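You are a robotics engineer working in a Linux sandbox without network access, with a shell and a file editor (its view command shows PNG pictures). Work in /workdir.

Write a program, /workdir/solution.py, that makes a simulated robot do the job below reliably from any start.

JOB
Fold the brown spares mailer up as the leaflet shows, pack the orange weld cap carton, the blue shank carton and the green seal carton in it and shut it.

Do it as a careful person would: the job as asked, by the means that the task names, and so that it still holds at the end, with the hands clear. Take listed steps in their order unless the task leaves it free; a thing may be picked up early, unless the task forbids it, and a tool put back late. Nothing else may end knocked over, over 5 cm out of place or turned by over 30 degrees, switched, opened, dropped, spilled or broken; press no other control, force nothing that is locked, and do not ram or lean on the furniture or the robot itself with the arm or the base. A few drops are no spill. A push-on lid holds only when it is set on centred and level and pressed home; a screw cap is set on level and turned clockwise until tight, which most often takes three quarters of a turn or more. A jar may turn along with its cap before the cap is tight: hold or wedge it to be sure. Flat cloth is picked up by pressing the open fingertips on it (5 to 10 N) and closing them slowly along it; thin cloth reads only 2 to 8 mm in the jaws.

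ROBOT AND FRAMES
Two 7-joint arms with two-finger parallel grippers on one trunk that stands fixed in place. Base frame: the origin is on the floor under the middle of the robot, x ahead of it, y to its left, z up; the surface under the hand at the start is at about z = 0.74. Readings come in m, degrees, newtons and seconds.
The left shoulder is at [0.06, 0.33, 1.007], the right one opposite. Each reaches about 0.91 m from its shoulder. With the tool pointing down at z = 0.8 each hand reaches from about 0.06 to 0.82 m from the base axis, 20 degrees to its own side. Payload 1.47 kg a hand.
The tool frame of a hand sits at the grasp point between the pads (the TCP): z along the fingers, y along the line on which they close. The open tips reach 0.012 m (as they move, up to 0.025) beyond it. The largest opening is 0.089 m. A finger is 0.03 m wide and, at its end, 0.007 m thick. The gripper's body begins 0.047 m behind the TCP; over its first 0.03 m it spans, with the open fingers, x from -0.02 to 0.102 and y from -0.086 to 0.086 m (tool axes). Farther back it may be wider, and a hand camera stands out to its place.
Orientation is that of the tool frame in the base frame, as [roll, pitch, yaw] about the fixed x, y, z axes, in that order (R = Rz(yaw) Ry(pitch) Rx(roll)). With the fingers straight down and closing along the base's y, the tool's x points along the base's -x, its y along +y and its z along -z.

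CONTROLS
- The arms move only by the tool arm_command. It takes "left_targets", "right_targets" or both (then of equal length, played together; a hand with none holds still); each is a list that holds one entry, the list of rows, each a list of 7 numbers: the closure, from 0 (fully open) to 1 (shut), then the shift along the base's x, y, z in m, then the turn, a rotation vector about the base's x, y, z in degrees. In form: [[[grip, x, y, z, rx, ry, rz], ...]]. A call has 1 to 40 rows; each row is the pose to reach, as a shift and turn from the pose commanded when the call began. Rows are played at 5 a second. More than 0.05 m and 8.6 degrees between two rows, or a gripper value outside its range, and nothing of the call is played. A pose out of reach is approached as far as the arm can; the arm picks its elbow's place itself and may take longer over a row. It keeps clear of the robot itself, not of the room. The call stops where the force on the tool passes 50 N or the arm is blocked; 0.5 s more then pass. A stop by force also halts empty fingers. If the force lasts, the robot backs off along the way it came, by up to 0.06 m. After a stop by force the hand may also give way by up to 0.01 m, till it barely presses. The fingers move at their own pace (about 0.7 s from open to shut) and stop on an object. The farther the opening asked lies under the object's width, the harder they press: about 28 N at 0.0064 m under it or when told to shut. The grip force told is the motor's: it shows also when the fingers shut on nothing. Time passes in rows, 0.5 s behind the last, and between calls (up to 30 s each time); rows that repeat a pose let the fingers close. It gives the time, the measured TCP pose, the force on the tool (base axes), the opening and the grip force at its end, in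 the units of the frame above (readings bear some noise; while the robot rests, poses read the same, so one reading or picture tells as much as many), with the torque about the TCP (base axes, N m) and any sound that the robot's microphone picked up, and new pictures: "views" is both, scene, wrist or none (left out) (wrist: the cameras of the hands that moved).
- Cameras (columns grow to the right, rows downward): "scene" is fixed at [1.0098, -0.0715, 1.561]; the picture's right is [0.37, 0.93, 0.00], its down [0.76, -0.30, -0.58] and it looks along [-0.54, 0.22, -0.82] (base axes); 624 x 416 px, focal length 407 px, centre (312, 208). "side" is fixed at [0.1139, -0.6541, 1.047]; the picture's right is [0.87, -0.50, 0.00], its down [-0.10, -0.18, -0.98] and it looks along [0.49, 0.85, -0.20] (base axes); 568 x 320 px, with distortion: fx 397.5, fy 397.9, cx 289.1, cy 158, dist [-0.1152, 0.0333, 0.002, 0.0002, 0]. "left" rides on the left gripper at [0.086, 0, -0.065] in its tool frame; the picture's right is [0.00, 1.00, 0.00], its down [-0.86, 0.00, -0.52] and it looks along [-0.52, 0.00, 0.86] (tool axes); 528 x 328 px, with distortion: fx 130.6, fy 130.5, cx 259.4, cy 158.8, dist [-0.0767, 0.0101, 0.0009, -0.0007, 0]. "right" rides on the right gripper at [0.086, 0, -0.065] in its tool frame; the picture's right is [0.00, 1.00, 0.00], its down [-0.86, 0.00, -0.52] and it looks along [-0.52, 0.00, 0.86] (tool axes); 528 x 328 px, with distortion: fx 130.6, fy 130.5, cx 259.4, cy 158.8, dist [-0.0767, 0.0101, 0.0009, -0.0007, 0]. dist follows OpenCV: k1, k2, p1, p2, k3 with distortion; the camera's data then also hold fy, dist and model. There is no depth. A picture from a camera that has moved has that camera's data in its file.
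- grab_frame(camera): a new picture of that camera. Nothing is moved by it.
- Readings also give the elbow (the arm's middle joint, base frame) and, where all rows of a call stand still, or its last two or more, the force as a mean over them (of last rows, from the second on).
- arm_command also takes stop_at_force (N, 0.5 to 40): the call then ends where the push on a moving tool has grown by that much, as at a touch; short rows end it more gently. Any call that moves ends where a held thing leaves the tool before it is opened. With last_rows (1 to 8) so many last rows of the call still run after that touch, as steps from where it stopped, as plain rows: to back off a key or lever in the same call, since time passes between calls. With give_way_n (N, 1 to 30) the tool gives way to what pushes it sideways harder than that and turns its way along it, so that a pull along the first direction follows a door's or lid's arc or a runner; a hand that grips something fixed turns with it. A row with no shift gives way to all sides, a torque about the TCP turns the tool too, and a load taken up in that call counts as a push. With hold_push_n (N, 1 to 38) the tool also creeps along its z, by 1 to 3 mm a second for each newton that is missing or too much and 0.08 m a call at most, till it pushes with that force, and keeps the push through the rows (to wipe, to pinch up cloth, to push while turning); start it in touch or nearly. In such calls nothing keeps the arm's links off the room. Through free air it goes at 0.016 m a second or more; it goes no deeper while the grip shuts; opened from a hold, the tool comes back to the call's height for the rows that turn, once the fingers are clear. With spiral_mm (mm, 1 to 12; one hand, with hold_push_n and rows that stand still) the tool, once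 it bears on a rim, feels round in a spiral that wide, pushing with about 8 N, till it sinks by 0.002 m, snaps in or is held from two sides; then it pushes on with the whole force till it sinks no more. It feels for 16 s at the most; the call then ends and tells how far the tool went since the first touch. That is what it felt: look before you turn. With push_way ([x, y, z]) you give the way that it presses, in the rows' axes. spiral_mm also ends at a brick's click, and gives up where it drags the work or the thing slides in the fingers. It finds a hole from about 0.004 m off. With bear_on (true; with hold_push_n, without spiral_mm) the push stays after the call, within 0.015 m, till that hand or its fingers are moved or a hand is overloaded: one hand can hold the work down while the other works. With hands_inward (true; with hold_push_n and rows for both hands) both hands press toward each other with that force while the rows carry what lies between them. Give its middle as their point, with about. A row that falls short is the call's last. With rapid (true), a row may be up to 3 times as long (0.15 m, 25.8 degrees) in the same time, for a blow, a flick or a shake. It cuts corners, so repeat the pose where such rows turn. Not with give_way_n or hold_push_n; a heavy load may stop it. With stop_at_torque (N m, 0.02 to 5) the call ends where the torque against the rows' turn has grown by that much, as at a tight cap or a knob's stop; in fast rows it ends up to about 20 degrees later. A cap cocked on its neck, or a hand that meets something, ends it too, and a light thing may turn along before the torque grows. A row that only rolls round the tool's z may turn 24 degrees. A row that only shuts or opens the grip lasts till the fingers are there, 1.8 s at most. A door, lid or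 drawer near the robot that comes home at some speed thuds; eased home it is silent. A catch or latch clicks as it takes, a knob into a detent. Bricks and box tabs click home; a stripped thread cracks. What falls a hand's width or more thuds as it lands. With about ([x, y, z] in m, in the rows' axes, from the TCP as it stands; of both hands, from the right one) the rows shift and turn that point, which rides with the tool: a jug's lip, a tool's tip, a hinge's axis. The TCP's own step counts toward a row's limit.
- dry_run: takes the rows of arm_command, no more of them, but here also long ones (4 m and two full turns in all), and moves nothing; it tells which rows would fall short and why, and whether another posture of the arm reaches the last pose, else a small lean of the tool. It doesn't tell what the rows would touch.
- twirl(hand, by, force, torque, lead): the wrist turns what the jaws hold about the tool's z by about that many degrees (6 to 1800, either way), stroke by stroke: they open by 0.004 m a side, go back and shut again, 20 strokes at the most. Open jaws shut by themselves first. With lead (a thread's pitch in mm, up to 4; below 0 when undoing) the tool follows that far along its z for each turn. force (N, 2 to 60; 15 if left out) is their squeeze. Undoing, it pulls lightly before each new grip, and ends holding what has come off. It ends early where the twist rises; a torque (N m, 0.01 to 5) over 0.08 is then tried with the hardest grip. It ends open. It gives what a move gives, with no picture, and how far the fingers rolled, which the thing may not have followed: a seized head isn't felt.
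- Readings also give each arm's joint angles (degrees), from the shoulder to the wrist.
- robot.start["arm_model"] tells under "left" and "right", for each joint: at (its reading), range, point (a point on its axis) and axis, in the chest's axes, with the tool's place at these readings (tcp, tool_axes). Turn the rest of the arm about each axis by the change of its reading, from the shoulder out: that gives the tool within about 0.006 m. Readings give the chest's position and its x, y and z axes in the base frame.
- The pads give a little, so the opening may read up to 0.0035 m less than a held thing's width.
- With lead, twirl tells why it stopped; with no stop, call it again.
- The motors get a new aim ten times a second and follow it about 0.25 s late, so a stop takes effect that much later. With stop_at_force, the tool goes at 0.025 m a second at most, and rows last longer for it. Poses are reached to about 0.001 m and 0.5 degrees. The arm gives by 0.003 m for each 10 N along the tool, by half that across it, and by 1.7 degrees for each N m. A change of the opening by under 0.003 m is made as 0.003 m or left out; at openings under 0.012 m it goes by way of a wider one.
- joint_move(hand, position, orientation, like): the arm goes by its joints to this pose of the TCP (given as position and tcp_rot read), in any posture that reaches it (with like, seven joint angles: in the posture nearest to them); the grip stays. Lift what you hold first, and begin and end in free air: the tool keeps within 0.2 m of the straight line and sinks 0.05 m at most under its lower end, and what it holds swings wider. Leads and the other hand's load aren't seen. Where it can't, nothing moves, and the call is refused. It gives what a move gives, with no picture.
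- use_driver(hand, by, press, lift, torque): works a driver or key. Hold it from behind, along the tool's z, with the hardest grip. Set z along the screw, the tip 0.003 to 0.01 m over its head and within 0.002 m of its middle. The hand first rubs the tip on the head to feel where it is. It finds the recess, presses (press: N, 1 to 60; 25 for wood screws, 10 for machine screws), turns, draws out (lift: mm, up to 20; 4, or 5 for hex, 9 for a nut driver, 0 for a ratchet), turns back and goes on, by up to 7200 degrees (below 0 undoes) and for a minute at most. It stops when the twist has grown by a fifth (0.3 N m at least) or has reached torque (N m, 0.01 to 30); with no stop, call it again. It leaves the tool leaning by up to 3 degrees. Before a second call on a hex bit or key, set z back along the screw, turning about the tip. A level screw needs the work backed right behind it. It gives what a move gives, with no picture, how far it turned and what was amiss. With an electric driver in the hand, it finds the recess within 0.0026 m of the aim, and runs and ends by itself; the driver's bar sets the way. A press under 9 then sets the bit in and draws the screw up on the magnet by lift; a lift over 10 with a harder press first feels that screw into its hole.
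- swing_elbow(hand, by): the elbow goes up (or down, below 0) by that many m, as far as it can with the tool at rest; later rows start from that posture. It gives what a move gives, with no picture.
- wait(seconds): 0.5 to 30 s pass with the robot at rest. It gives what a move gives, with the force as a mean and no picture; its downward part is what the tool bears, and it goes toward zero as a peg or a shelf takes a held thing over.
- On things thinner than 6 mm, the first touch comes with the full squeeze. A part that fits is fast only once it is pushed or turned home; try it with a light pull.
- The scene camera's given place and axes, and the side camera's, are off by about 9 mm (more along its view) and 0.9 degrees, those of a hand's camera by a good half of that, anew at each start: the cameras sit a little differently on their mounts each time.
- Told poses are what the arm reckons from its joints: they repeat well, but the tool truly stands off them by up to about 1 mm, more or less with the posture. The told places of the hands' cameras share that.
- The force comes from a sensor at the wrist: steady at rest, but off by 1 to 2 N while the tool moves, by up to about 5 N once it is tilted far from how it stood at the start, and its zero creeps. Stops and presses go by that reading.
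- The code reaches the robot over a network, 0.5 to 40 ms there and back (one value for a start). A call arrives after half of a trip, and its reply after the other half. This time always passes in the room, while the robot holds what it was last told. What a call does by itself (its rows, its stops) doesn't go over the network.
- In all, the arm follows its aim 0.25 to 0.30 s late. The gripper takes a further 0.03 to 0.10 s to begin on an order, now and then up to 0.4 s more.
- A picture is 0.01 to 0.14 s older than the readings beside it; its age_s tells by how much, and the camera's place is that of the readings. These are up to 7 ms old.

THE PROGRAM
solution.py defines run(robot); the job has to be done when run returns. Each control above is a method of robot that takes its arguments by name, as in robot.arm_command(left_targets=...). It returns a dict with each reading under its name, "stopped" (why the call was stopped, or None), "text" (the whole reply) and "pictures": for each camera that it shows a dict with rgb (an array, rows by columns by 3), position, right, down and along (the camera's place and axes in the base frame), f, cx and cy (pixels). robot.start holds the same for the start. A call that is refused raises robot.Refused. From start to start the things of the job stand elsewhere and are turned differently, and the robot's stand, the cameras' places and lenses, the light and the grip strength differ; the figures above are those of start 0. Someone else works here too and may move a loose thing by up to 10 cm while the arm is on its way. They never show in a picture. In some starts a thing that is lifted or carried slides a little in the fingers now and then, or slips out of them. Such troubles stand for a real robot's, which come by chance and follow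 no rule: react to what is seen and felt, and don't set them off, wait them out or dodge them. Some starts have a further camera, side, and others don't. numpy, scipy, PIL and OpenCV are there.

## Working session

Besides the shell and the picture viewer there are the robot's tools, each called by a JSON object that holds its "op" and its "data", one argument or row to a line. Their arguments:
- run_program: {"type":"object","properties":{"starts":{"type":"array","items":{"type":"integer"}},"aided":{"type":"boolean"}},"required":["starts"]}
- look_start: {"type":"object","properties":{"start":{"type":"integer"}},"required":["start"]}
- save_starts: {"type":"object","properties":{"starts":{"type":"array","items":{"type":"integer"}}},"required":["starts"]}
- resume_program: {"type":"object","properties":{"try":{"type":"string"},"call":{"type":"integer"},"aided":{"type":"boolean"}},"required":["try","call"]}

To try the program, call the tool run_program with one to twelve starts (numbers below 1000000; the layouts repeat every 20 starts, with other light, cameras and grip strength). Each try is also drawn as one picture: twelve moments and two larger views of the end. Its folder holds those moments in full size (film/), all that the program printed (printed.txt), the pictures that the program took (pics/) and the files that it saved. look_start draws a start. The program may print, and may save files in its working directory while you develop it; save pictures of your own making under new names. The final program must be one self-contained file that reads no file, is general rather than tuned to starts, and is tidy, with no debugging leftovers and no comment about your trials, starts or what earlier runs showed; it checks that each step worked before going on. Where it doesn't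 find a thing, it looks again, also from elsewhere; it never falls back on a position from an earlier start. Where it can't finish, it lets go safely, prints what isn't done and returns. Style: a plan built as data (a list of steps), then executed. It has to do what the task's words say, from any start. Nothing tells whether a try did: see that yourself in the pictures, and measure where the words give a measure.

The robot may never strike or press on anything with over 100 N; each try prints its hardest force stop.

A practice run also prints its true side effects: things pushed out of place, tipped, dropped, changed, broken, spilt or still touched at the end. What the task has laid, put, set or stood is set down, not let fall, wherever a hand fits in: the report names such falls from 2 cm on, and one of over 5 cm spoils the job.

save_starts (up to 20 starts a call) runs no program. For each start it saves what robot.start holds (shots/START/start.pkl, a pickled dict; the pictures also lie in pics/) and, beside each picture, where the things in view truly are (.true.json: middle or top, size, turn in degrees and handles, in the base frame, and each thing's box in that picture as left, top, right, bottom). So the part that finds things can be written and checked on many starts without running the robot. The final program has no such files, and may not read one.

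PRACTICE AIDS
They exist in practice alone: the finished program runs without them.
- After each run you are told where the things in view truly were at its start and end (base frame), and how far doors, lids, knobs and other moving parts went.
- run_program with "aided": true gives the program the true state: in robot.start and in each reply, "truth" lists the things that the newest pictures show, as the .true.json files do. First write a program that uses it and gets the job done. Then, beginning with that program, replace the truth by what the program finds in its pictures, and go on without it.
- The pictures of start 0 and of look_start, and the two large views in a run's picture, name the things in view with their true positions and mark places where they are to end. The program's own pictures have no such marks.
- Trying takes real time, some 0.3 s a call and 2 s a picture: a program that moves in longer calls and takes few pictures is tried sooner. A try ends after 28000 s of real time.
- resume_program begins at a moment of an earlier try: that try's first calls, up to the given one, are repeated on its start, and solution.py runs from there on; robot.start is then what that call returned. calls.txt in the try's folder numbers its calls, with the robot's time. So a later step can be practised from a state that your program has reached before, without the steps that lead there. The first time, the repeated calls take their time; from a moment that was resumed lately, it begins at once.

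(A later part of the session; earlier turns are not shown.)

```bash
cd /workdir && cat src/job.py
```

```text
from collections import namedtuple
from contextlib import suppress
from itertools import product

from fold import *

WORK_X = -20.
REACH = 705.
WIDEST_GRIP = 70
HEADROOM = 45
TURNS = range(-540, 541, 90)
MIDDLE = np.array([0, 44])
SLOTS = {'blue': (0, -15), 'green': (35, 25), 'orange': (-33, 25)}


def middle(frame):
    """The point about which the flat blank turns in the least room."""
    return frame[:2] + turned(MIDDLE, frame[2])


def footprint(frame, size):
    return turned(rim(CORNERS[[0, 2, 6, 4], :2] * size[:2], 12), frame[2]) + frame[:2]


def gap(points, others):
    return np.linalg.norm(points[:, None] - others, axis=2).min(initial=1000)


def cage(corners, frame, play, z):
    """The two hands' poses with their shut fingers in two inner corners of the flat blank.

    A hand leans in where the way is long, and out near its shoulder, where an upright finger would judder."""
    c, s = np.abs(cos_sin(frame[2]))
    spots = frame[:2] + turned(corners + np.sign(corners) * [play + 15 * c + 7 * s, play + 15 * s + 7 * c], frame[2])
    far = np.hypot(*(spots * [[-1, 1], [1, 1]] - SHOULDER).T)
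    leans = np.clip((420 - far) / 8.5, 0, 20) * (corners[:, 1].min() < 0) - np.maximum(0, far - REACH) / 3.5
    return [standing(*spot, z, cam, (0, lean)) for spot, cam, lean in zip(spots, (180, 0), leans)]


def within_hand(points, p):
    """How many of these points lie in or close to the fingers, the body or the camera of a hand at the pose p."""
    x, y, up = ((points - p[:3]) @ attitude(p[3], p[4:6]) * [1, 1, -1]).T
    y, half = np.abs(y), p[6] / 2
    return np.sum((up > 0) & (np.abs(x) < 18) & (y > half - 5) & (y < half + 12)
                  | (up > 55) & (np.abs(x) < 35) & (y < 60 + .75 * half)
                  | (up > 95) & (np.abs(x) < 58) & (y < 60) | (up > 85) & (np.abs(x - 60) < 58) & (y < 30))


class Job(Folder):
    """Finds the things, brings the blank to the table's edge and carries the cartons."""

    def __init__(self, robot):
        super().__init__(robot)
        self.cartons = {}
        self.parking = np.zeros((0, 2))
        self.blocked = []
        self.carrier = None
        self.right_end = None

    def views(self, hands=HANDS):
        return [View(h, self.robot.grab_frame(camera=h)['pictures'][h], self.arms.top) for h in hands]

    def either_side(self, x, y, z, out, cam=0, lean=0):
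        """Brings the open hands to either side of a point and takes their pictures."""
        paths = {}
        for hand, side in zip(HANDS, (-1, 1)):
            p, q = self.arms.aim[hand], shifted(mirrored(pose(out, y, z, cam, (lean, 0), OPEN), side), x=x)
            high = max(p[2], z)
            paths[hand] = [shifted(p, z=max(0, min(high, 130) - p[2])), shifted(q, z=high - z), q]
        self.arms.move(paths)
        self.arms.take_stock()
        return self.views()

    def overview(self, x=0, y=0):
        return self.either_side(x, y + 480, 260, 270, 90) + self.either_side(x, y + 400, 260, 270)

    def over_blank(self, cam=0):
        x, y = middle(self.sight.box)
        return self.either_side(x, np.clip(y, 330, self.edge + 250), 120, 160, cam, 10 * (cam == 0))

    def survey(self):
        """Finds the blank from high up, and the height of the table by touch."""
        for hand, side in sorted(zip(HANDS, (-1, 1)), key=lambda pair: -pair[1] * self.arms.aim[pair[0]][0]):
            self.arms.swing(hand, mirrored(pose(270, 400, 260, 0), side))
        views = self.overview()
        self.sight.search(views, 300, 180)
        if self.sight.fit(views, calibrate=True) < .6:
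            raise Trouble('the blank is not to be seen')
        self.find_table(views)
        panels = [p.mean(0) for p in np.split(card_rims(self.sight.box, {})[0], RIM_ENDS[:-1]) if len(p) > 55]
        touch = pose(*min(panels, key=lambda p: np.hypot(p[0], p[1] - 350))[:2], 0, 0)
        self.arms.move({'right': [shifted(touch, z=140), shifted(touch, z=45)]})
        view, = self.views(['right'])
        on_card = self.sight.on_table(view, view.brown, np.array([[touch[:2]]])).item() > .5
        felt = self.arms.move({'right': [shifted(touch, z=-30)]}, speed=15, feel=4)
        top = self.arms.top + self.arms.aim['right'][2] - CARD * on_card
        if not felt or abs(top - TABLE_TOP) > 15:
            raise Trouble('the table is not felt where it should be')
        self.arms.top = top
        self.arms.aim = {h: self.arms.measured(h) for h in HANDS}

    def find_table(self, views):
        front = self.sight.table_edge(views, (0, -1), np.arange(-480., -150), np.arange(-400., 300, 5))
        if front is None:
            raise Trouble("the table's edge is not to be seen")
        self.edge = -front
        self.right_end = self.sight.table_edge(views, (1, 0), np.arange(250., 700), self.edge + np.arange(10., 350, 5)) or 500

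    def calibrate(self):
        """Finds how the cameras sit on the hands from views of the blank, and then the table's edge and the cartons."""
        high = self.overview()
        self.sight.search(high, 120, 36)
        low = self.over_blank(90) + self.over_blank()
        if self.sight.fit(high + low, calibrate=True, reaches=(8, 8, 5, 3, 2, 2)) < .8:
            raise Trouble('the blank is not seen well')
        self.find_table(high + low)
        for name in CARTONS:
            if not self.spot(high + low, name):
                self.find(name)

    def spot(self, views, name, near=None):
        """Looks for a carton in these views, on the whole table or near a point."""
        bounds = ([-620, self.edge - 10], [self.right_end + 10, self.edge + 480]) if near is None else (near - 125, near + 125)
        found = self.sight.find_carton(views, name, bounds)
        if found is None or found[0] > 9:
            return False
        frame, size = found[1:]
        before = self.cartons.get(name, [frame])[0][2]
        self.cartons[name] = np.array([*frame[:2], before + wrap(frame[2] - before, 180)]), size
        return True

    def find(self, name):
        """Looks for a carton over the whole table, from one place after another."""
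        for x, y in ((0, 0), (-130, 0), (100, 0), (0, 100), (0, -80)):
            if self.spot(self.overview(x, y), name):
                return
        raise Trouble(f'the {name} carton is not to be seen')

    def look_under(self, hand, name):
        """Looks for a carton under a hand, and if it is not there, over the whole table."""
        if not self.spot(self.views([hand]), name, self.arms.aim[hand][:2]):
            self.find(name)

    def look(self, expected=None):
        """Finds the mailer again from close by and measures its creases, of which some are expected at new angles."""
        before, expected = self.sight.angles, expected or {}
        for attempt in range(4):
            box, self.sight.angles = self.sight.box, {**before, **expected}
            if attempt == 2:
                self.sight.search(self.overview(), 200, 45 if self.sight.angles else 180)
            views = self.beside_box() if self.sight.angles and abs(self.sight.box[2]) < 30 else self.over_blank()
            share = self.sight.measure(views, before, expected)
            self.looked(views, share)
            if share > .55 and np.hypot(*(self.sight.box - box)[:2]) < 20:
                return views
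        raise Trouble('the mailer is not to be seen')

    def beside_box(self):
        if max(abs(self.aim(h)[0]) < 150 or abs(self.aim(h)[3] - cam) > 40 for h, cam in zip(HANDS, (180, 0))):
            self.stand_by(180, 0)
        x, y, _ = self.sight.box
        tall = self.sight.angles.get('tuck', 0) > 40 > self.sight.angles.get('lid', 0)
        return self.either_side(x, max(y, 300), 230 if tall else 110, 170, 0, 10)

    def room(self, points):
        """How far these points lie outside of where the blank will pass and the hands will work."""
        outline = card_rims(self.sight.box, {})[0][::3, :2]
        way = np.linspace(0, self.turning_point() - middle(self.sight.box), 8)
        return min(gap(points, np.vstack(outline + way[:, None])) - 35, np.abs(points[:, 0] - WORK_X).min() - 270)

    def turning_point(self):
        return np.array([WORK_X, max(self.edge + 150, 360)])

    def others(self, name):
        return np.vstack([footprint(*carton) for other, carton in self.cartons.items() if other != name])

    def misplaced(self, name):
        """Whether a carton is in the way, or is not easy to take where it lies."""
        frame, size = self.cartons[name]
        points = footprint(frame, size)
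        return gap(frame[None, :2], self.parking) > 12 and (
            self.room(points) < 0 or gap(points, self.others(name)) < 35 or frame[1] > self.edge + 250
            or np.hypot(abs(frame[0]) - SHOULDER[0], frame[1] - SHOULDER[1]) > 570)

    def hand_for(self, name):
        return HANDS[int(self.cartons[name][0][0] > self.sight.box[0])]

    def grip(self, name, turn, lean):
        """The pose that holds a carton, with the camera turned so far from its long side; lean goes by the camera."""
        frame, size = self.cartons[name]
        span = size[0] if turn % 180 else size[1]
        lowest = standing(0, 0, CARD + 2, 0, lean, span + 12)[2]
        return placed(pose(0, 0, max(size[2] - 13, 10, lowest), turn, turned(lean, turn), span), frame)

    def obstacles(self, name):
        """Points on the mailer and on the tops of the other cartons."""
        panels = np.split(card_rims(self.sight.box, self.sight.angles)[0], RIM_ENDS[:-1])
        tops = self.others(name)
        return np.vstack([*panels, *[(p + p.mean(0)) / 2 for p in panels], np.c_[tops, np.full(len(tops), 26)]])

    def best_grip(self, name, hand, turns, leans):
        """The turn and lean that keep the hand off everything, its wrist untwisted and its camera off the leaflet."""
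        def awkward(way):
            grip = self.grip(name, *way)
            roll = abs(bearing_and_roll(hand, grip)[1])
            hits = sum(within_hand(obstacles, drawn_back(grip, d, grip[6] + 12)) for d in (0, 30, 65))
            hits += 10 * sum(np.all(np.abs(grip - p) < [15, 15, 15, 30, 6, 6, 5]) for p in self.blocked)
            return (roll + 20 * max(0, roll - 150) + abs(grip[3] - self.arms.aim[hand][3]) / 5 + np.abs(way[1]) @ [2, 8]
                    + 30 * hits + 3 * max(0, grip[1] + (112 + 1.7 * way[1][0]) * cos_sin(grip[3])[1] - self.edge - 390))

        obstacles = self.obstacles(name)
        return min((way for way in product(turns, leans) if self.grip(name, *way)[6] < WIDEST_GRIP), key=awkward)

    def by_box(self, name):
        """Whether a carton lies in the folded box or close by it."""
        return bool(self.sight.folded and abs(self.cartons[name][0][0] - self.sight.box[0]) < 190)

    def take(self, name, hand, turns, leans):
        """Looks at a carton from just above, grips it lightly and lifts it. Returns the pose that held it."""
        height, by_box, views = 65, self.by_box(name), []
        for _ in range(5):
            turn, lean = self.best_grip(name, hand, turns, leans)
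            grip, now = self.grip(name, turn, lean), self.arms.aim[hand]
            over = drawn_back(grip, height, grip[6] + 12) if by_box else shifted(grip, z=height, width=OPEN)
            before = shifted(over, y=-50 * by_box, z=120 - over[2])
            free = np.r_[self.sight.box[0] + (200 if hand == 'right' else -200) if by_box else grip[0], before[1:3]]
            detour = [shifted(now, y=-30 * by_box, z=max(0, 110 - now[2])), np.r_[free, now[3:]], untwisted(hand, np.r_[free, over[3:]]), before]
            self.arms.move({hand: detour * int(np.abs(over - now).max() > 20) + [over]})
            views = views * by_box + self.views([hand])
            if self.spot(views, name, grip[:2]):
                self.spotted(name)
                if self.by_box(name) > by_box:
                    raise Trouble(f'the {name} carton lies by the box')
                if np.abs(self.grip(name, turn, lean) - grip).max() < 7:
                    break
            elif height == 65:
                height = 100
            else:
                self.find(name)
                raise Trouble(f'the {name} carton is not where it was')
        else:
            raise Trouble(f'the {name} carton is not seen well')
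        if self.cartons[name][1][2] > HEADROOM and not by_box:
            self.lay_flat(name, hand)
            raise Trouble(f'the {name} carton stood on its end')
        grip = self.grip(name, turn, lean)
        wide, tight = grip[6] + (12 if by_box else 16), grip[6] - 3
        self.arms.move({hand: [drawn_back(grip, 52 if by_box else 26, wide)]}, speed=80)
        if self.arms.move({hand: [shifted(grip, width=wide)]}, feel=5):
            self.blocked.append(grip)
            raise Trouble(f'a finger met something at the {name} carton')
        self.arms.move({hand: [shifted(grip, width=tight)]}, hold=3)
        self.note('gripped', (hand,))
        self.carrier = hand
        self.carry(name, hand, [drawn_back(grip, 38, tight)])
        return shifted(grip, width=tight)

    def lay_flat(self, name, hand):
        """Tips over a carton that stands on its end under the hand, away from the table's edge."""
        frame, size = self.cartons[name]
        away = turned([0, 1], wrap(frame[2], 180))
        start, end = (pose(*frame[:2] + d * away, size[2] - 10, self.arms.aim[hand][3]) for d in (-40, size[2] / 3))
        self.arms.move({hand: [shifted(start, z=60)]}, hold=3)
        self.arms.move({hand: [start, end]}, feel=5)
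        self.arms.move({hand: [shifted(self.arms.aim[hand], z=70, width=OPEN)]})
        self.look_under(hand, name)

    def carry(self, name, hand, path):
        self.arms.move({hand: path}, speed=120)
        if self.arms.reply[hand + '_grip_force'] < 2:
            self.carrier = None
            self.let_go()
            self.look_under(hand, name)
            raise Trouble(f'the {name} carton slipped out of the hand')

    def put(self, name, hand, place, yaw):
        """Lowers the carton till it touches and lets go, unless it meets something on the way. Tells whether it did."""
        self.carry(name, hand, [shifted(place, z=30)])
        self.arms.move({hand: [shifted(place, z=-1.5)]}, speed=20, feel=3)
        self.note('put', (hand,))
        if self.arms.aim[hand][2] > place[2] + 14:
            return False
        self.carrier = None
        self.cartons[name] = np.array([*place[:2], yaw]), self.cartons[name][1]
        free = shifted(self.arms.aim[hand], z=1.5, width=place[6] + 12)
        self.arms.move({hand: [shifted(free, width=place[6]), free]}, hold=2)
        self.arms.move({hand: [shifted(free, z=70)]}, speed=80)
        self.arms.take_stock()
        self.spotted(name)
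        return True

    def bring(self, name, hand, grip, way, place, yaw):
        """Carries a carton along a way to a place; if that is not free, back to where it was."""
        self.carry(name, hand, way)
        if not self.put(name, hand, place, yaw):
            self.carry(name, hand, way[::-1] + [shifted(grip, z=36)])
            self.put(name, hand, grip, self.cartons[name][0][2])
            raise Trouble(f'the place for the {name} carton is not free')

    def park(self, name):
        """Sets a carton down on the nearest free spot at the side of the table."""
        def crowded(spot):
            points = footprint(spot, size)
            return max(0, 12 - self.room(points), 55 - gap(points, self.others(name)))

        hand = self.hand_for(name)
        frame, size = self.cartons[name]
        spots = [np.array([x, y, 90]) for y in np.arange(self.edge + 70, min(self.edge + 275, 590), 25)
                 for x in (range(-460, -300, 20) if hand == 'left' else range(260, int(self.right_end) - 30, 10))]
        spot = min(spots, key=lambda s: 100 * crowded(s) + np.hypot(*(s - frame)[:2]))
        if crowded(spot) > 35:
            raise Trouble(f'there is no room for the {name} carton')
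        self.either_side(0, 400, 130, 300)
        grip = self.take(name, hand, TURNS, [(0, 0)])
        place = np.r_[spot[:2], grip[2], 90 + wrap(round(grip[3] - self.cartons[name][0][2]), 180), grip[4:]]
        self.bring(name, hand, grip, [shifted(place, z=36)], place, 90)
        self.parking = np.vstack([self.parking, spot[:2]])

    def slide(self, corners, frames):
        """Sets a finger on the table in each of two inner corners of the flat blank, and slides it through the frames."""
        def go(stations, speed, feel=None):
            return self.arms.move(dict(zip(HANDS, zip(*[cage(corners, *s) for s in stations]))), speed, feel=feel)

        first, last = frames[0], frames[-1]
        go([(first, 12, 100), (first, 12, 32)], 200)
        if go([(first, 12, 5)], 25, feel=5):
            raise Trouble('a finger met something beside the blank')
        go([(first, 10, -2.2), (first, 1.2, -2.2)], 20)
        go([(frame, 1.2, -2.2) for frame in frames], 35)
        go([(last, 1.2, 1), (last, 6, 2), (last, 8, 70)], 100)
        self.sight.box = last

    def stroke(self, diagonal, goal):
        """The way toward the goal with the fingers on one diagonal of the blank: its drawbacks, corners and frames."""
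        def off_table(frame, pairs, play, margin):
            return max(0, self.edge + margin - min(p[1] for pair in pairs for p in cage(pair, frame, play, 0)))

        box = self.sight.box
        line = wrap(box[2] + 21 * diagonal, 180)
        end = np.clip(0, box[2] - line - 65, box[2] - line + 65)
        corners = np.outer([-1, 1], [140.5, 52 * diagonal]) * np.sign(cos_sin(box[2] + 21 * diagonal)[0])
        centre = self.turning_point() if abs(box[2]) > 15 else middle(goal)
        frames = [np.array([*(centre - turned(MIDDLE, a)), a]) for a in np.linspace(box[2], end, int(abs(box[2] - end) / 5) + 2)]
        frames = [f + [0, off_table(f, [corners, corners * [1, -1]] if end else [corners], 1.2, 17), 0] for f in frames]
        lean = max(-p[5] for p in cage(corners, box, 12, 0))
        unsafe = off_table(box, [corners], 12, 0) > 0 or abs(line) > 85
        return (unsafe, lean > 10, abs(end), abs(line) > 40, -diagonal * box[2]), corners, [box] + frames + [goal] * int(end == 0)

    def at_edge(self, fold):
        """Moves cartons aside, turns and slides the blank till its front wall overhangs the table's edge, and folds."""
        goal = np.array([WORK_X, self.edge + BASE_Y + WALL - (6 if self.cramped else 20), 0])
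        for _ in range(14):
            views = self.look()
            box = self.sight.box
            if np.all(np.abs(box - goal + [0, HOOK_X * np.radians(box[2]), 0]) < [15, 1.8 if self.cramped else 4, 2]):
                return fold(self)
            for name, (frame, _) in self.cartons.items():
                if self.misplaced(name):
                    self.spot(views, name, frame[:2])
            in_the_way = [name for name in CARTONS if self.misplaced(name)]
            if in_the_way:
                self.attempt(self.park, in_the_way[0])
            elif np.all(np.abs(box - goal) < [15, 40, 5]):
                corners = np.array([[-146, 49.8], [146, 49.8]]) * [1, np.sign(box[1] - goal[1])]
                self.attempt(self.slide, corners, [box, np.array([box[0], goal[1], 0])])
            else:
                strokes = [self.stroke(diagonal, goal + [0, 8, 0]) for diagonal in (1, -1)]
                self.attempt(self.slide, *min(strokes, key=lambda stroke: stroke[0])[1:])
        raise Trouble("the blank does not come to the table's edge")

    def fetch(self, name):
        """Takes a carton that lies in the box or by it, and sets it down well beside it."""
        hand = self.hand_for(name)
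        self.stand_by(180, 0)
        grip = self.take(name, hand, TURNS, list(product((0, 20), (0, 9, -9, 18, -18))))
        out = (262 - CARTONS[name][0] / 2) * (1 if hand == 'right' else -1)
        place = untwisted(hand, np.r_[self.sight.box[:2] + [out, -30], grip[2:]])
        lifted = shifted(drawn_back(grip, 50), z=18)
        way = [lifted, np.r_[lifted[0], place[1], lifted[2:]], np.r_[place[:2], lifted[2], place[3:]]]
        self.bring(name, hand, grip, way, place, self.cartons[name][0][2] + place[3] - grip[3])

    def pack(self, name):
        """Lays a carton in its place in the box, with the hand leaning away from the lid."""
        if self.by_box(name):
            self.fetch(name)
        hand = self.hand_for(name)
        side = 1 if hand == 'right' else -1
        across = CARTONS[name][0] > WIDEST_GRIP
        self.stand_by(180, 0)
        grip = self.take(name, hand, TURNS[::2] if across else TURNS[1::2], [(0 if across else 20, 0)])
        cam, lean = (0, (0, -9)) if across else (270, (0, -20))
        slot = pose(side * SLOTS[name][0], SLOTS[name][1], CARD + grip[2] + 2 * across, cam, lean, grip[6])
        outside = pose(300, -40, grip[2] + 36, cam * 2 / 3, (-20 * (not across), 0), grip[6])
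        over = [np.r_[175, slot[1] - 15, slot[2] + 58, slot[3:]], np.r_[120, slot[1], slot[2] + 58, slot[3:]], shifted(slot, z=58)]
        outside, slot, *over = [placed(mirrored(p, side), self.sight.box) for p in (outside, slot, *over)]
        clear = shifted(grip, x=side * max(0, side * (outside[0] - grip[0])), z=36)
        self.bring(name, hand, grip, [clear, outside] + over, slot, self.sight.box[2])
        self.look_under(hand, name)
        self.spotted(name)
        if self.sight.beyond_walls(self.cartons[name][0]) > -10:
            raise Trouble(f'the {name} carton is not in the box')
        self.go(**{hand: [shifted(self.aim(hand), y=-30, z=20), shifted(self.aim(hand), x=side * 150, y=-40, z=20)]})

    def let_go(self):
        """Sets down what is carried, opens the fingers a little and draws the hands back along their length."""
        self.arms.aim = {h: self.arms.measured(h, width=p[6] if h == self.carrier else None) for h, p in self.arms.aim.items()}
        with suppress(Trouble, self.robot.Refused):
            if self.carrier:
                p = self.arms.aim[self.carrier]
                self.arms.move({self.carrier: [shifted(p, z=5 - p[2])]}, feel=3)
            self.arms.move({h: [shifted(p, width=min(OPEN, p[6] + 12 * (p[6] > 2)))] for h, p in self.arms.aim.items()}, hold=2)
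        self.carrier = None
        with suppress(Trouble, self.robot.Refused):
            self.arms.move({h: [drawn_back(p, 70 * (p[2] < 200))] for h, p in self.arms.aim.items()}, speed=60)

    def attempt(self, action, *args):
        """Runs an action and tells whether it came to its end; if not, lets go."""
        try:
            action(*args)
        except (Trouble, self.robot.Refused) as trouble:
            print(f'Trouble: {trouble}')
            self.let_go()
            return False
        return True

    def review(self, step):
        """Measures what a step has left behind, and sets the box straight if it has been turned."""
        self.look({crease: aim for crease, (aim, _, _) in step.creases.items()})
        if self.sight.folded and abs(self.sight.box[2]) > 12:
            self.square_up()
            self.look()

    def carry_out(self, step):
        """Does a step and checks it, again if need be. Tells whether it worked."""
        for failures in range(step.tries):
            slack = min(3 * failures, 6)
            worked = self.attempt(step.action, self, *step.args)
            if step.creases is not None and not any(self.attempt(self.review, step) for _ in range(3)):
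                return False
            if step.creases:
                worked = all(low - slack <= self.sight.angles[c] <= high + slack for c, (_, low, high) in step.creases.items())
            if worked:
                return True
        return False


Step = namedtuple('Step', 'what action args creases tries', defaults=((), None, 4))
SIDES = {'right': 1, 'left': -1}

PLAN = [
    Step('find the blank and the table', Job.survey),
    Step('calibrate the cameras and find the cartons', Job.calibrate),
    Step('crease the back wall', Job.at_edge, (Job.crease_back,), {'back': (40, 25, 110)}),
    Step('stand the front wall up', Job.at_edge, (Job.stand_front,), {'front': (85, 70, 105)}),
    Step('stand the back wall up', Job.stand_back, (), {'back': (85, 70, 105)}),
    Step('push the box away from the edge', Job.square_up, (), {}),
    *[Step(f'fold the {word} ears in', Job.fold_ears, (side,),
           {('front ear', side): (85, 60, 130), ('back ear', side): (85, 60, 130)}) for word, side in SIDES.items()],
    *[Step(f'roll the {word} side wall over its ears', Job.roll_side, (side,),
           {('outer', side): (90, 80, 135), ('top', side): (92, 0, 180), ('inner', side): (87, 0, 180)}) for word, side in reversed(SIDES.items())],
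    *[Step(f'pack the {name} carton', Job.pack, (name,), {}, tries=10) for name in CARTONS],
    Step('fold the tuck flap', Job.fold_tuck, (), {'tuck': (80, 70, 100)}),
    *[Step(f'fold the {word} wing', Job.fold_wing, (side,), {('wing', side): (90, 84, 104)}) for word, side in SIDES.items()],
    Step('shut the lid', Job.shut, (), {'lid': (90, 85, 130)}),
]


def run(robot):
    job = Job(robot)
    for done, step in enumerate(PLAN):
        if not job.carry_out(step):
            print('Not done: ' + '; '.join(left.what for left in PLAN[done:]) + '.')
            return
    print('The mailer is folded, packed and shut.')
```

```bash
cd /workdir && rm -rf src_093 && cp -r src src_093 && awk 'length>120 {print FILENAME":"FNR": "length}' src/motion.py src/blank.py src/sight.py src/fold.py src/job.py | wc -l; cat src/dev.py; cat src/t2.py; cat src/fake.py | head -90; grep -h "right_end\|end " runs/08[2-4]*/printed.txt | head
```

```text
30
import sys,os,glob,pickle,builtins,traceback
import numpy as np
from motion import *
import job,fold
np.set_printoptions(precision=1,suppress=True,linewidth=200)
_f=open('log.txt','a')
def print(*a): builtins.print(*a,file=_f,flush=True)
job.print=lambda t: print('  T:',t.split(': ',1)[-1][:70])
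NM={'blue':'blue shank carton','green':'green seal carton','orange':'orange weld cap carton'}
def key(n):
    w=n.split(); sd={'left':-1,'right':1}.get(w[0])
    if not sd: return w[0]
    return {'wall top':'top','inner wall':'inner','outer wall':'outer','lid wing':'wing'}.get(' '.join(w[1:]),' '.join(w[1:])),sd
def ab(k): return k if isinstance(k,str) else 'lr'[k[1]>0]+''.join(x[0] for x in k[0].split())
def tb(m): return np.array([-m['centre'][1]*1000,m['centre'][0]*1000,wrap(m['yaw']+90)])
class Rb:
    upto=0
    def __init__(s,rb,n): s.rb=rb; s.n=n; s.start=rb.start; s.Refused=rb.Refused; s.truth={}; s.take(rb.start)
    def take(s,r):
        for t in r.get('truth') or []: s.truth[t['name'].replace('brown spares mailer ','')]=t
    def __getattr__(s,k):
        def f(**kw):
            s.n+=1
            if s.n<=s.upto: return {**s.start,'stopped':None,'text':''}
            r=getattr(s.rb,k)(**kw)
            if k=='grab_frame': s.take(r)
            if r.get('heard'): print('  heard',s.n,r['heard'])
            for l in r['text'].split('\n'):
                if 'short' in l: print('  !',s.n,l[:200])
            if r.get('stopped') and not ('held thing' in r['stopped'] and 'pack' not in s.what and 'crease' not in s.what) and not 'stop_at_force' in kw: print('  stop',s.n,r['stopped'][:60],*[TO_BASE.T@r[h+'_ft_force'] for h in HANDS])
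            return r
        return f
class Dev(job.Job):
    loud=()
    def views(s,hands=HANDS):
        s.robot.truth={}; return super().views(hands)
    def tang(s): return {key(n):t['now'] for n,t in s.robot.truth.items() if 'now' in t}
    def looked(s,views,q):
        m=s.robot.truth.get('brown spares mailer'); T=s.tang(); S=s.sight; A=S.angles
        want=job.PLAN[s.k].creases or {}
        ks=[k for k in job.PANELS if k!='base' and (k in want and k[0] not in ('top',) or abs(T.get(k,A.get(k,0))-A.get(k,0))>7 and not (k[0] in('outer','top','inner','front ear','back ear') and s.k>7) or k in('front','back') and s.k in(7,9))]
        o=' '.join(f"{ab(k)}={A.get(k,0):.0f}"+(f"/{T[k]:.0f}" if k in T else '') for k in ks)
        e=np.r_[(S.box-tb(m))[:2],wrap(S.box[2]-tb(m)[2])] if m else np.zeros(3)
        print(f'[{s.robot.n}] q={q:.2f}',np.int32(np.round(S.box)),f"err{e}" if np.abs(e).max()>1.6 else '',o, *[f'{h[0]}q3={s.arms.reply[h+"_joint angles"][2]:.0f}' for h in HANDS if abs(s.arms.reply[h+"_joint angles"][2])>45])
        pickle.dump((views,s.sight,s.robot.truth),open(f'look{s.robot.n}.pkl','wb')) if s.keep else None
    def spotted(s,name):
        if s.aided and s.k>1: s.views(['right' if s.cartons[name][0][0]>s.sight.box[0] else 'left']) if NM[name] not in s.robot.truth or s.arms.aim['left'][6]<80 and s.arms.aim['left'][6]>20 or 20<s.arms.aim['right'][6]<80 else None
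        t=s.robot.truth.get(NM[name]); f,size=s.cartons[name]
        e=np.r_[(f-tb(t))[:2],wrap(f[2]-tb(t)[2],180)] if t else np.zeros(3)
        if s.k==1 or np.abs(e).max()>3 or tuple(size)!=job.CARTONS[name]: print(f'[{s.robot.n}]',name,np.int32(np.round(f)),size if tuple(size)!=job.CARTONS[name] else '',f"err{e}" if np.abs(e).max()>3 else '')
    def note(s,lab,cams=None):
        if s.robot.n<s.robot.upto or not (s.loud is True or lab in s.loud or s.step in s.loud): return
        A=s.arms; o=''
        if s.aided:
            s.views(cams or (('right',) if s.side>0 else ('left',))); m=s.robot.truth.get('brown spares mailer')
            if m: o=f"d{tb(m)-s.sight.box} t{m['tilt']} "
            o+=' '.join(f'{ab(k)}={v:.0f}' for k,v in s.tang().items() if abs(v)>1.5 and not (k[0] in('outer','top','inner') and s.k>9) and not (k[0].endswith('ear') and s.k>7 and abs(v-90)<2))
        print(f'[{s.robot.n}]',lab,o,'|',*[f"{h[0]} e{A.measured(h,width=A.aim[h][6])[:3]-A.aim[h][:3]} F{A.force(h)}"+(f" w{A.width(h):.1f}/{A.reply[h+'_grip_force']:.1f}" if A.width(h)>.5 else '')+(f" q3={A.reply[h+'_joint angles'][2]:.0f}" if abs(A.reply[h+'_joint angles'][2])>45 else '') for h in HANDS])
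def main(robot,resume=None,stop=99,only=None,cls=None,upto=0,fresh=0,**kw):
    rb=Rb(robot,0); j=(cls or Dev)(rb); k0=0; hist={}; j.keep=False
    if resume:
        hist=pickle.load(open(glob.glob(f'/workdir/runs/{resume[0]:03d}_*/hist.pkl' if isinstance(resume[0],int) else f'/workdir/runs/{resume[0]}/hist.pkl')[0],'rb')); k0=resume[1]
        rb.n,a,d=hist[k0]; j.__dict__.update(d); j.arms.__dict__.update(a)
    rb.upto=upto; ts=Arms.take_stock
    if upto: Arms.take_stock=lambda a: ts(a) if rb.n>upto else None
    j.__dict__.update(kw); j.aided=bool(rb.truth) or bool(resume)
    for k in list(only or range(k0,len(job.PLAN)))+[99]:
        hist[k]=pickle.loads(pickle.dumps((rb.n,{a:b for a,b in j.arms.__dict__.items() if a in('aim','top')},{a:b for a,b in j.__dict__.items() if a not in('robot','arms','loud','keep','drops')})))
        pickle.dump(hist,open('hist.pkl','wb'))
        if k>=stop or k==99: print(f'== stop {k} @{rb.n}'); break
        st=job.PLAN[k]; rb.what=st.what; j.k=k; j.step=(st.args[0] if st.action is job.Job.at_edge else st.action).__name__; j.side=st.args[0] if st.args and st.args[0] in (1,-1) else 1
        if fresh:
            rb.n=fresh; fresh=0; j.arms.aim={h:j.arms.measured(h,c) for h,c in zip(HANDS,getattr(j,"cams",(180,0)))}
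            if not getattr(j,"nolook",0): j.look({c:a[0] for c,a in (st.creases or {}).items()})
        print(f'=={k} {j.step[:10]} @{rb.n}')
        try: ok=j.carry_out(st)
        except SystemExit: return
        except Exception: print(traceback.format_exc(-2)[-500:]); return
        if k==0: print(' top',round(j.arms.top,1))
        if k==1: print(' edge',round(j.edge,1),round(j.right_end)); j.looked([],0); [j.spotted(n) for n in j.cartons]
        if not ok: print('FAILED',st.what); return
from fake import *
import clear,collections
from clear import clr,state
ang=state(90,90,1,0,(90,90),(90,90),(0,0),((90,90,90),(90,90,90)))
rng=np.random.default_rng(int(sys.argv[1])); hits=[]
class K(J):
    pass
def watch(j):
    mv=j.arms.move
    def move(paths,*a,**k):
        for h,path in paths.items():
            P=np.vstack([j.arms.aim[h],*path])
            for a_,b in zip(P,P[1:]):
                n=int(max(np.abs(b-a_)[:3].max()/25,np.abs(b-a_)[3]/12))+1
                for q in np.linspace(a_,b,n+1)[1:]:
                    l=placed(q,inverse(j.sight.box))
                    if np.hypot(*l[:2])>330 or l[2]>215: continue
                    c=clr(l,ang,1)
                    if c and not (abs(l[1]-25)<1.5 or abs(l[1]+15)<1.5) or c and l[2]>20: hits.append((h,np.int32(l).tolist(),c))
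        return mv(paths,*a,**k)
    j.arms.move=move
for it in range(int(sys.argv[2])):
    f=Fake(); j=K(f); j.edge=rng.choice([187,287,387]); j.sight.box=np.array([-20,max(400,j.edge+99),rng.uniform(-6,6)]); j.sight.angles=ang
    for h,sd in zip(HANDS,(-1,1)): j.arms.swing(h,mirrored(pose(270,400,260,0),sd))
    j.beside_box(); watch(j); hits.clear()
    name=rng.choice(list(CARTONS)); size=np.array(CARTONS[name]); kind=rng.choice(['by','in','in'])
    while 1:
        sd=rng.choice([-1,1]); yaw=rng.uniform(-90,90) if kind=='far' else rng.normal(0,12)+90*(rng.random()<.2)
        l={'far':(sd*rng.uniform(270,440),rng.uniform(-100,180)),'by':(sd*rng.uniform(110,260),rng.uniform(-45,40)),'in':(rng.uniform(-70,70),rng.uniform(-35,35))}[kind]
        fp=job.footprint(np.array([*l,yaw]),size)
        if kind=='in' and (np.abs(fp)<[85,52]).all() or kind!='in' and np.abs(fp[:,0]).min()>96: break
    j.cartons={k:(np.array([-450,200.+100*i,0]),np.array(CARTONS[k])) for i,k in enumerate(CARTONS)}
    j.cartons[name]=(placed(pose(*l,0,yaw),j.sight.box)[[0,1,3]],size)
    try: j.pack(name)
    except Trouble as e: print(e)
    if hits or f.bad: print(name,kind,np.int32([*l,yaw]),len(hits),hits[0][1:] if hits else '',f.bad[:1] or '')
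"""offline reach check: python3 fake.py"""
import sys,pickle,numpy as np
from scipy.spatial.transform import Rotation as Ro
from lab import Arm,T
from motion import *
import job
st=pickle.load(open('/workdir/shots/11/start.pkl','rb'))
class Fake:
    class Refused(Exception): pass
    def __init__(s):
        s.A={h:Arm(st['arm_model'][h],np.array([0,0,1.007])) for h in HANDS}
        s.q={h:np.array(st[h+'_joint angles']) for h in HANDS}
        s.M={h:T(np.array(st[h+'_position'])*1000,Ro.from_euler('xyz',st[h+'_tcp_rot'],degrees=True).as_matrix()) for h in HANDS}
        s.w={h:88.8 for h in HANDS}; s.start=s.rep(); s.n=0; s.reset()
    def reset(s): s.stat={h:[] for h in HANDS}; s.bad=[]
    def rep(s):
        r={'stopped':None,'text':''}
        for h in HANDS:
            r[h+'_position']=s.M[h][:3,3]/1000; r[h+'_tcp_rot']=Ro.from_matrix(s.M[h][:3,:3]).as_euler('xyz',degrees=True); r[h+'_grip_width']=s.w[h]/1000; r[h+'_ft_force']=np.zeros(3); r[h+'_grip_force']=0; r[h+'_joint angles']=s.q[h]
        return r
    def joint_move(s,hand,position,orientation,like):
        s.M[hand]=T(np.array(position)*1000,Ro.from_euler('xyz',orientation,degrees=True).as_matrix())
        s.q[hand],ok=s.A[hand].ik(s.M[hand],like)
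        if not ok: s.bad.append((hand,'jm'))
        return s.rep()
    def arm_command(s,**k):
        s.n+=1
        for h in HANDS:
            if h+'_targets' not in k: continue
            C=s.M[h]; rows=k[h+'_targets'][0]; prev=C
            for i,r in enumerate(rows):
                M=T(C[:3,3]+np.array(r[1:4])*1000,Ro.from_rotvec(r[4:],degrees=True).as_matrix()@C[:3,:3])
                if np.linalg.norm(M[:3,3]-prev[:3,3])>50 or np.degrees(Ro.from_matrix(M[:3,:3]@prev[:3,:3].T).magnitude())>8.6: s.bad.append((h,'long row',s.n))
                prev=M; s.M[h]=M; s.w[h]=(1-r[0])*88.8
                if i%2 and i<len(rows)-1: continue
                q0=s.q[h]; q,ok=s.A[h].ik(M,q0)
                if not ok or np.abs(q-q0).max()>100: s.bad.append((h,s.n,i,np.round(q).astype(int).tolist(),np.round(M[:3,3]).tolist()))
                s.q[h]=q; s.stat[h].append(q)
        return s.rep()
class J(job.Job):
    def note(s,*a,**k): pass
    def spotted(s,*a): pass
    def views(s,hands=HANDS): return []
    def spot(s,*a): return True
    def carry(s,name,hand,path): s.arms.move({hand:path})
    def look(s,*a): s.beside_box()
    def put(s,name,hand,place,yaw):
        super().put(name,hand,place,yaw); s.log.append(f'{name}>{np.int32(place[:2])}'); return True
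    def slide(s,corner,frames):
        super().slide(corner,frames); s.log.append(f'{frames[0][2]:.0f}slide L{max(abs(p[5]) for f in frames for p in job.cage(corner,f,1.2,0)):.0f}>{frames[-1][2]:.0f} ymax{max(card_rims(f,{})[0][:,1].max() for f in frames[1:])-s.edge:.0f}')
    log=[]
from sight import *
EDGES={0:337,6:337,9:337,10:337,19:337,1:387,5:387,16:387,17:387,2:237,3:237,7:237,12:237,15:237,4:287,11:287,13:287,14:287,18:287,8:187}
def place(n):
    import vt
    T=vt.truth(n); st=pickle.load(open(f'/workdir/shots/{n}/start.pkl','rb'))
    f=Fake(); j=J(f); j.edge=EDGES[n]; j.sight.box=vt.tbox(T['brown spares mailer']); j.log=[]
    j.right_end=Sight().table_edge([View(h,st['pictures'][h],740) for h in HANDS],(1,0),np.arange(250.,700),j.edge+np.arange(10.,350,5)) or 500
    for h,sd in zip(HANDS,(-1,1)): j.arms.swing(h,mirrored(pose(270,400,260,0),sd))
    for k,nm in (('blue','blue shank carton'),('green','green seal carton'),('orange','orange weld cap carton')):
        b=vt.tbox(T[nm]); j.cartons[k]=(b,np.array(CARTONS[k]))
    j.look=lambda *a: j.over_blank()
    try: ok=j.at_edge(lambda j: True)
    except Trouble as e: ok=e
    n1=len(j.log); j.sight.box=np.array([-20,max(400,j.edge+99),0])
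    for k in CARTONS: j.pack(k)
    print(n,round(j.right_end),ok,*j.log[:n1],'BAD %d'%len(f.bad) if f.bad else '',f.bad[:1] or '')
if __name__=="__main__" and sys.argv[1:2]==["place"]:
    for n in range(20): place(n)
    sys.exit()
if __name__=='__main__':
    want=sys.argv[1:]
    for edge in (187,387):
        f=Fake(); j=J(f); j.edge=edge; j.sight.box=np.array([-20,edge+(98.6 if edge<200 else 84.6),0])
        for h,sd in zip(HANDS,(-1,1)): j.arms.swing(h,mirrored(pose(270,400,260,0),sd))
        j.cartons={'blue':(np.array([320,edge+100.,90]),np.array((105,28,26))),'green':(np.array([-340,edge+80.,5]),np.array((48,38,20))),'orange':(np.array([-420,edge+180.,80]),np.array((56,38,26)))}
        for sp in job.PLAN[2:]:
            if sp.action is job.Job.at_edge: sp=sp._replace(action=sp.args[0],args=())
            name=sp.action.__name__
            for h in HANDS: f.q[h]=f.A[h].posture(f.M[h]) if f.A[h].posture(f.M[h]) is not None else f.q[h]
            j.sight.angles['lid']=0; f.reset(); sp.action(j,*sp.args); j.look()
            o=' '.join(f"{h[0]}: q4 {Q[:,3].min():.0f}..{Q[:,3].max():.0f} q5 {Q[:,4].min():.0f}..{Q[:,4].max():.0f} q6 {Q[:,5].min():.0f}..{Q[:,5].max():.0f} q7 {Q[:,6].min():.0f}..{Q[:,6].max():.0f}" for h in HANDS for Q in [np.array(f.stat[h])] if len(Q))
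            if not want or name in want or f.bad: print(edge,name,*sp.args,o,'BAD %d'%len(f.bad) if f.bad else '',f.bad[:1] or '')
```

```bash
cd /workdir && grep -h " edge " runs/*/log.txt 2>/dev/null | sort | uniq -c | sort -k3 | awk '{print $3,$4}' | tr '\n' ';' | head -c 1500; echo; awk 'length>120 {print FILENAME":"FNR": "length}' src/motion.py src/blank.py src/sight.py src/fold.py src/job.py | tr '\n' ' '
```

```text
185.9 429;186.2 429;235.7 380;236.4 478;236.4 479;237.2 430;237.3 429;237.4 430;238.7 378;285.7 477;285.8 429;286.3 379;286.5 379;286.6 379;287.1 479;287.2 478;335.5 479;335.9 428;336.0 378;336.1 378;336.6 380;337.7 381;337.8 381;386.6 377;386.7 377;386.7 378;386.8 377;387.2 477;edge l;edge l;
src/sight.py:8: 123 src/sight.py:35: 127 src/sight.py:113: 122 src/sight.py:190: 121 src/sight.py:235: 132 src/sight.py:241: 121 src/sight.py:242: 121 src/sight.py:271: 129 src/fold.py:48: 122 src/fold.py:62: 125 src/fold.py:70: 123 src/fold.py:77: 122 src/fold.py:79: 124 src/fold.py:84: 126 src/fold.py:181: 123 src/fold.py:219: 121 src/fold.py:303: 143 src/fold.py:332: 143 src/job.py:107: 126 src/job.py:123: 127 src/job.py:227: 145 src/job.py:320: 122 src/job.py:343: 129 src/job.py:347: 130 src/job.py:394: 131 src/job.py:406: 127 src/job.py:411: 128 src/job.py:441: 127 src/job.py:460: 148 src/job.py:463: 126 
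```

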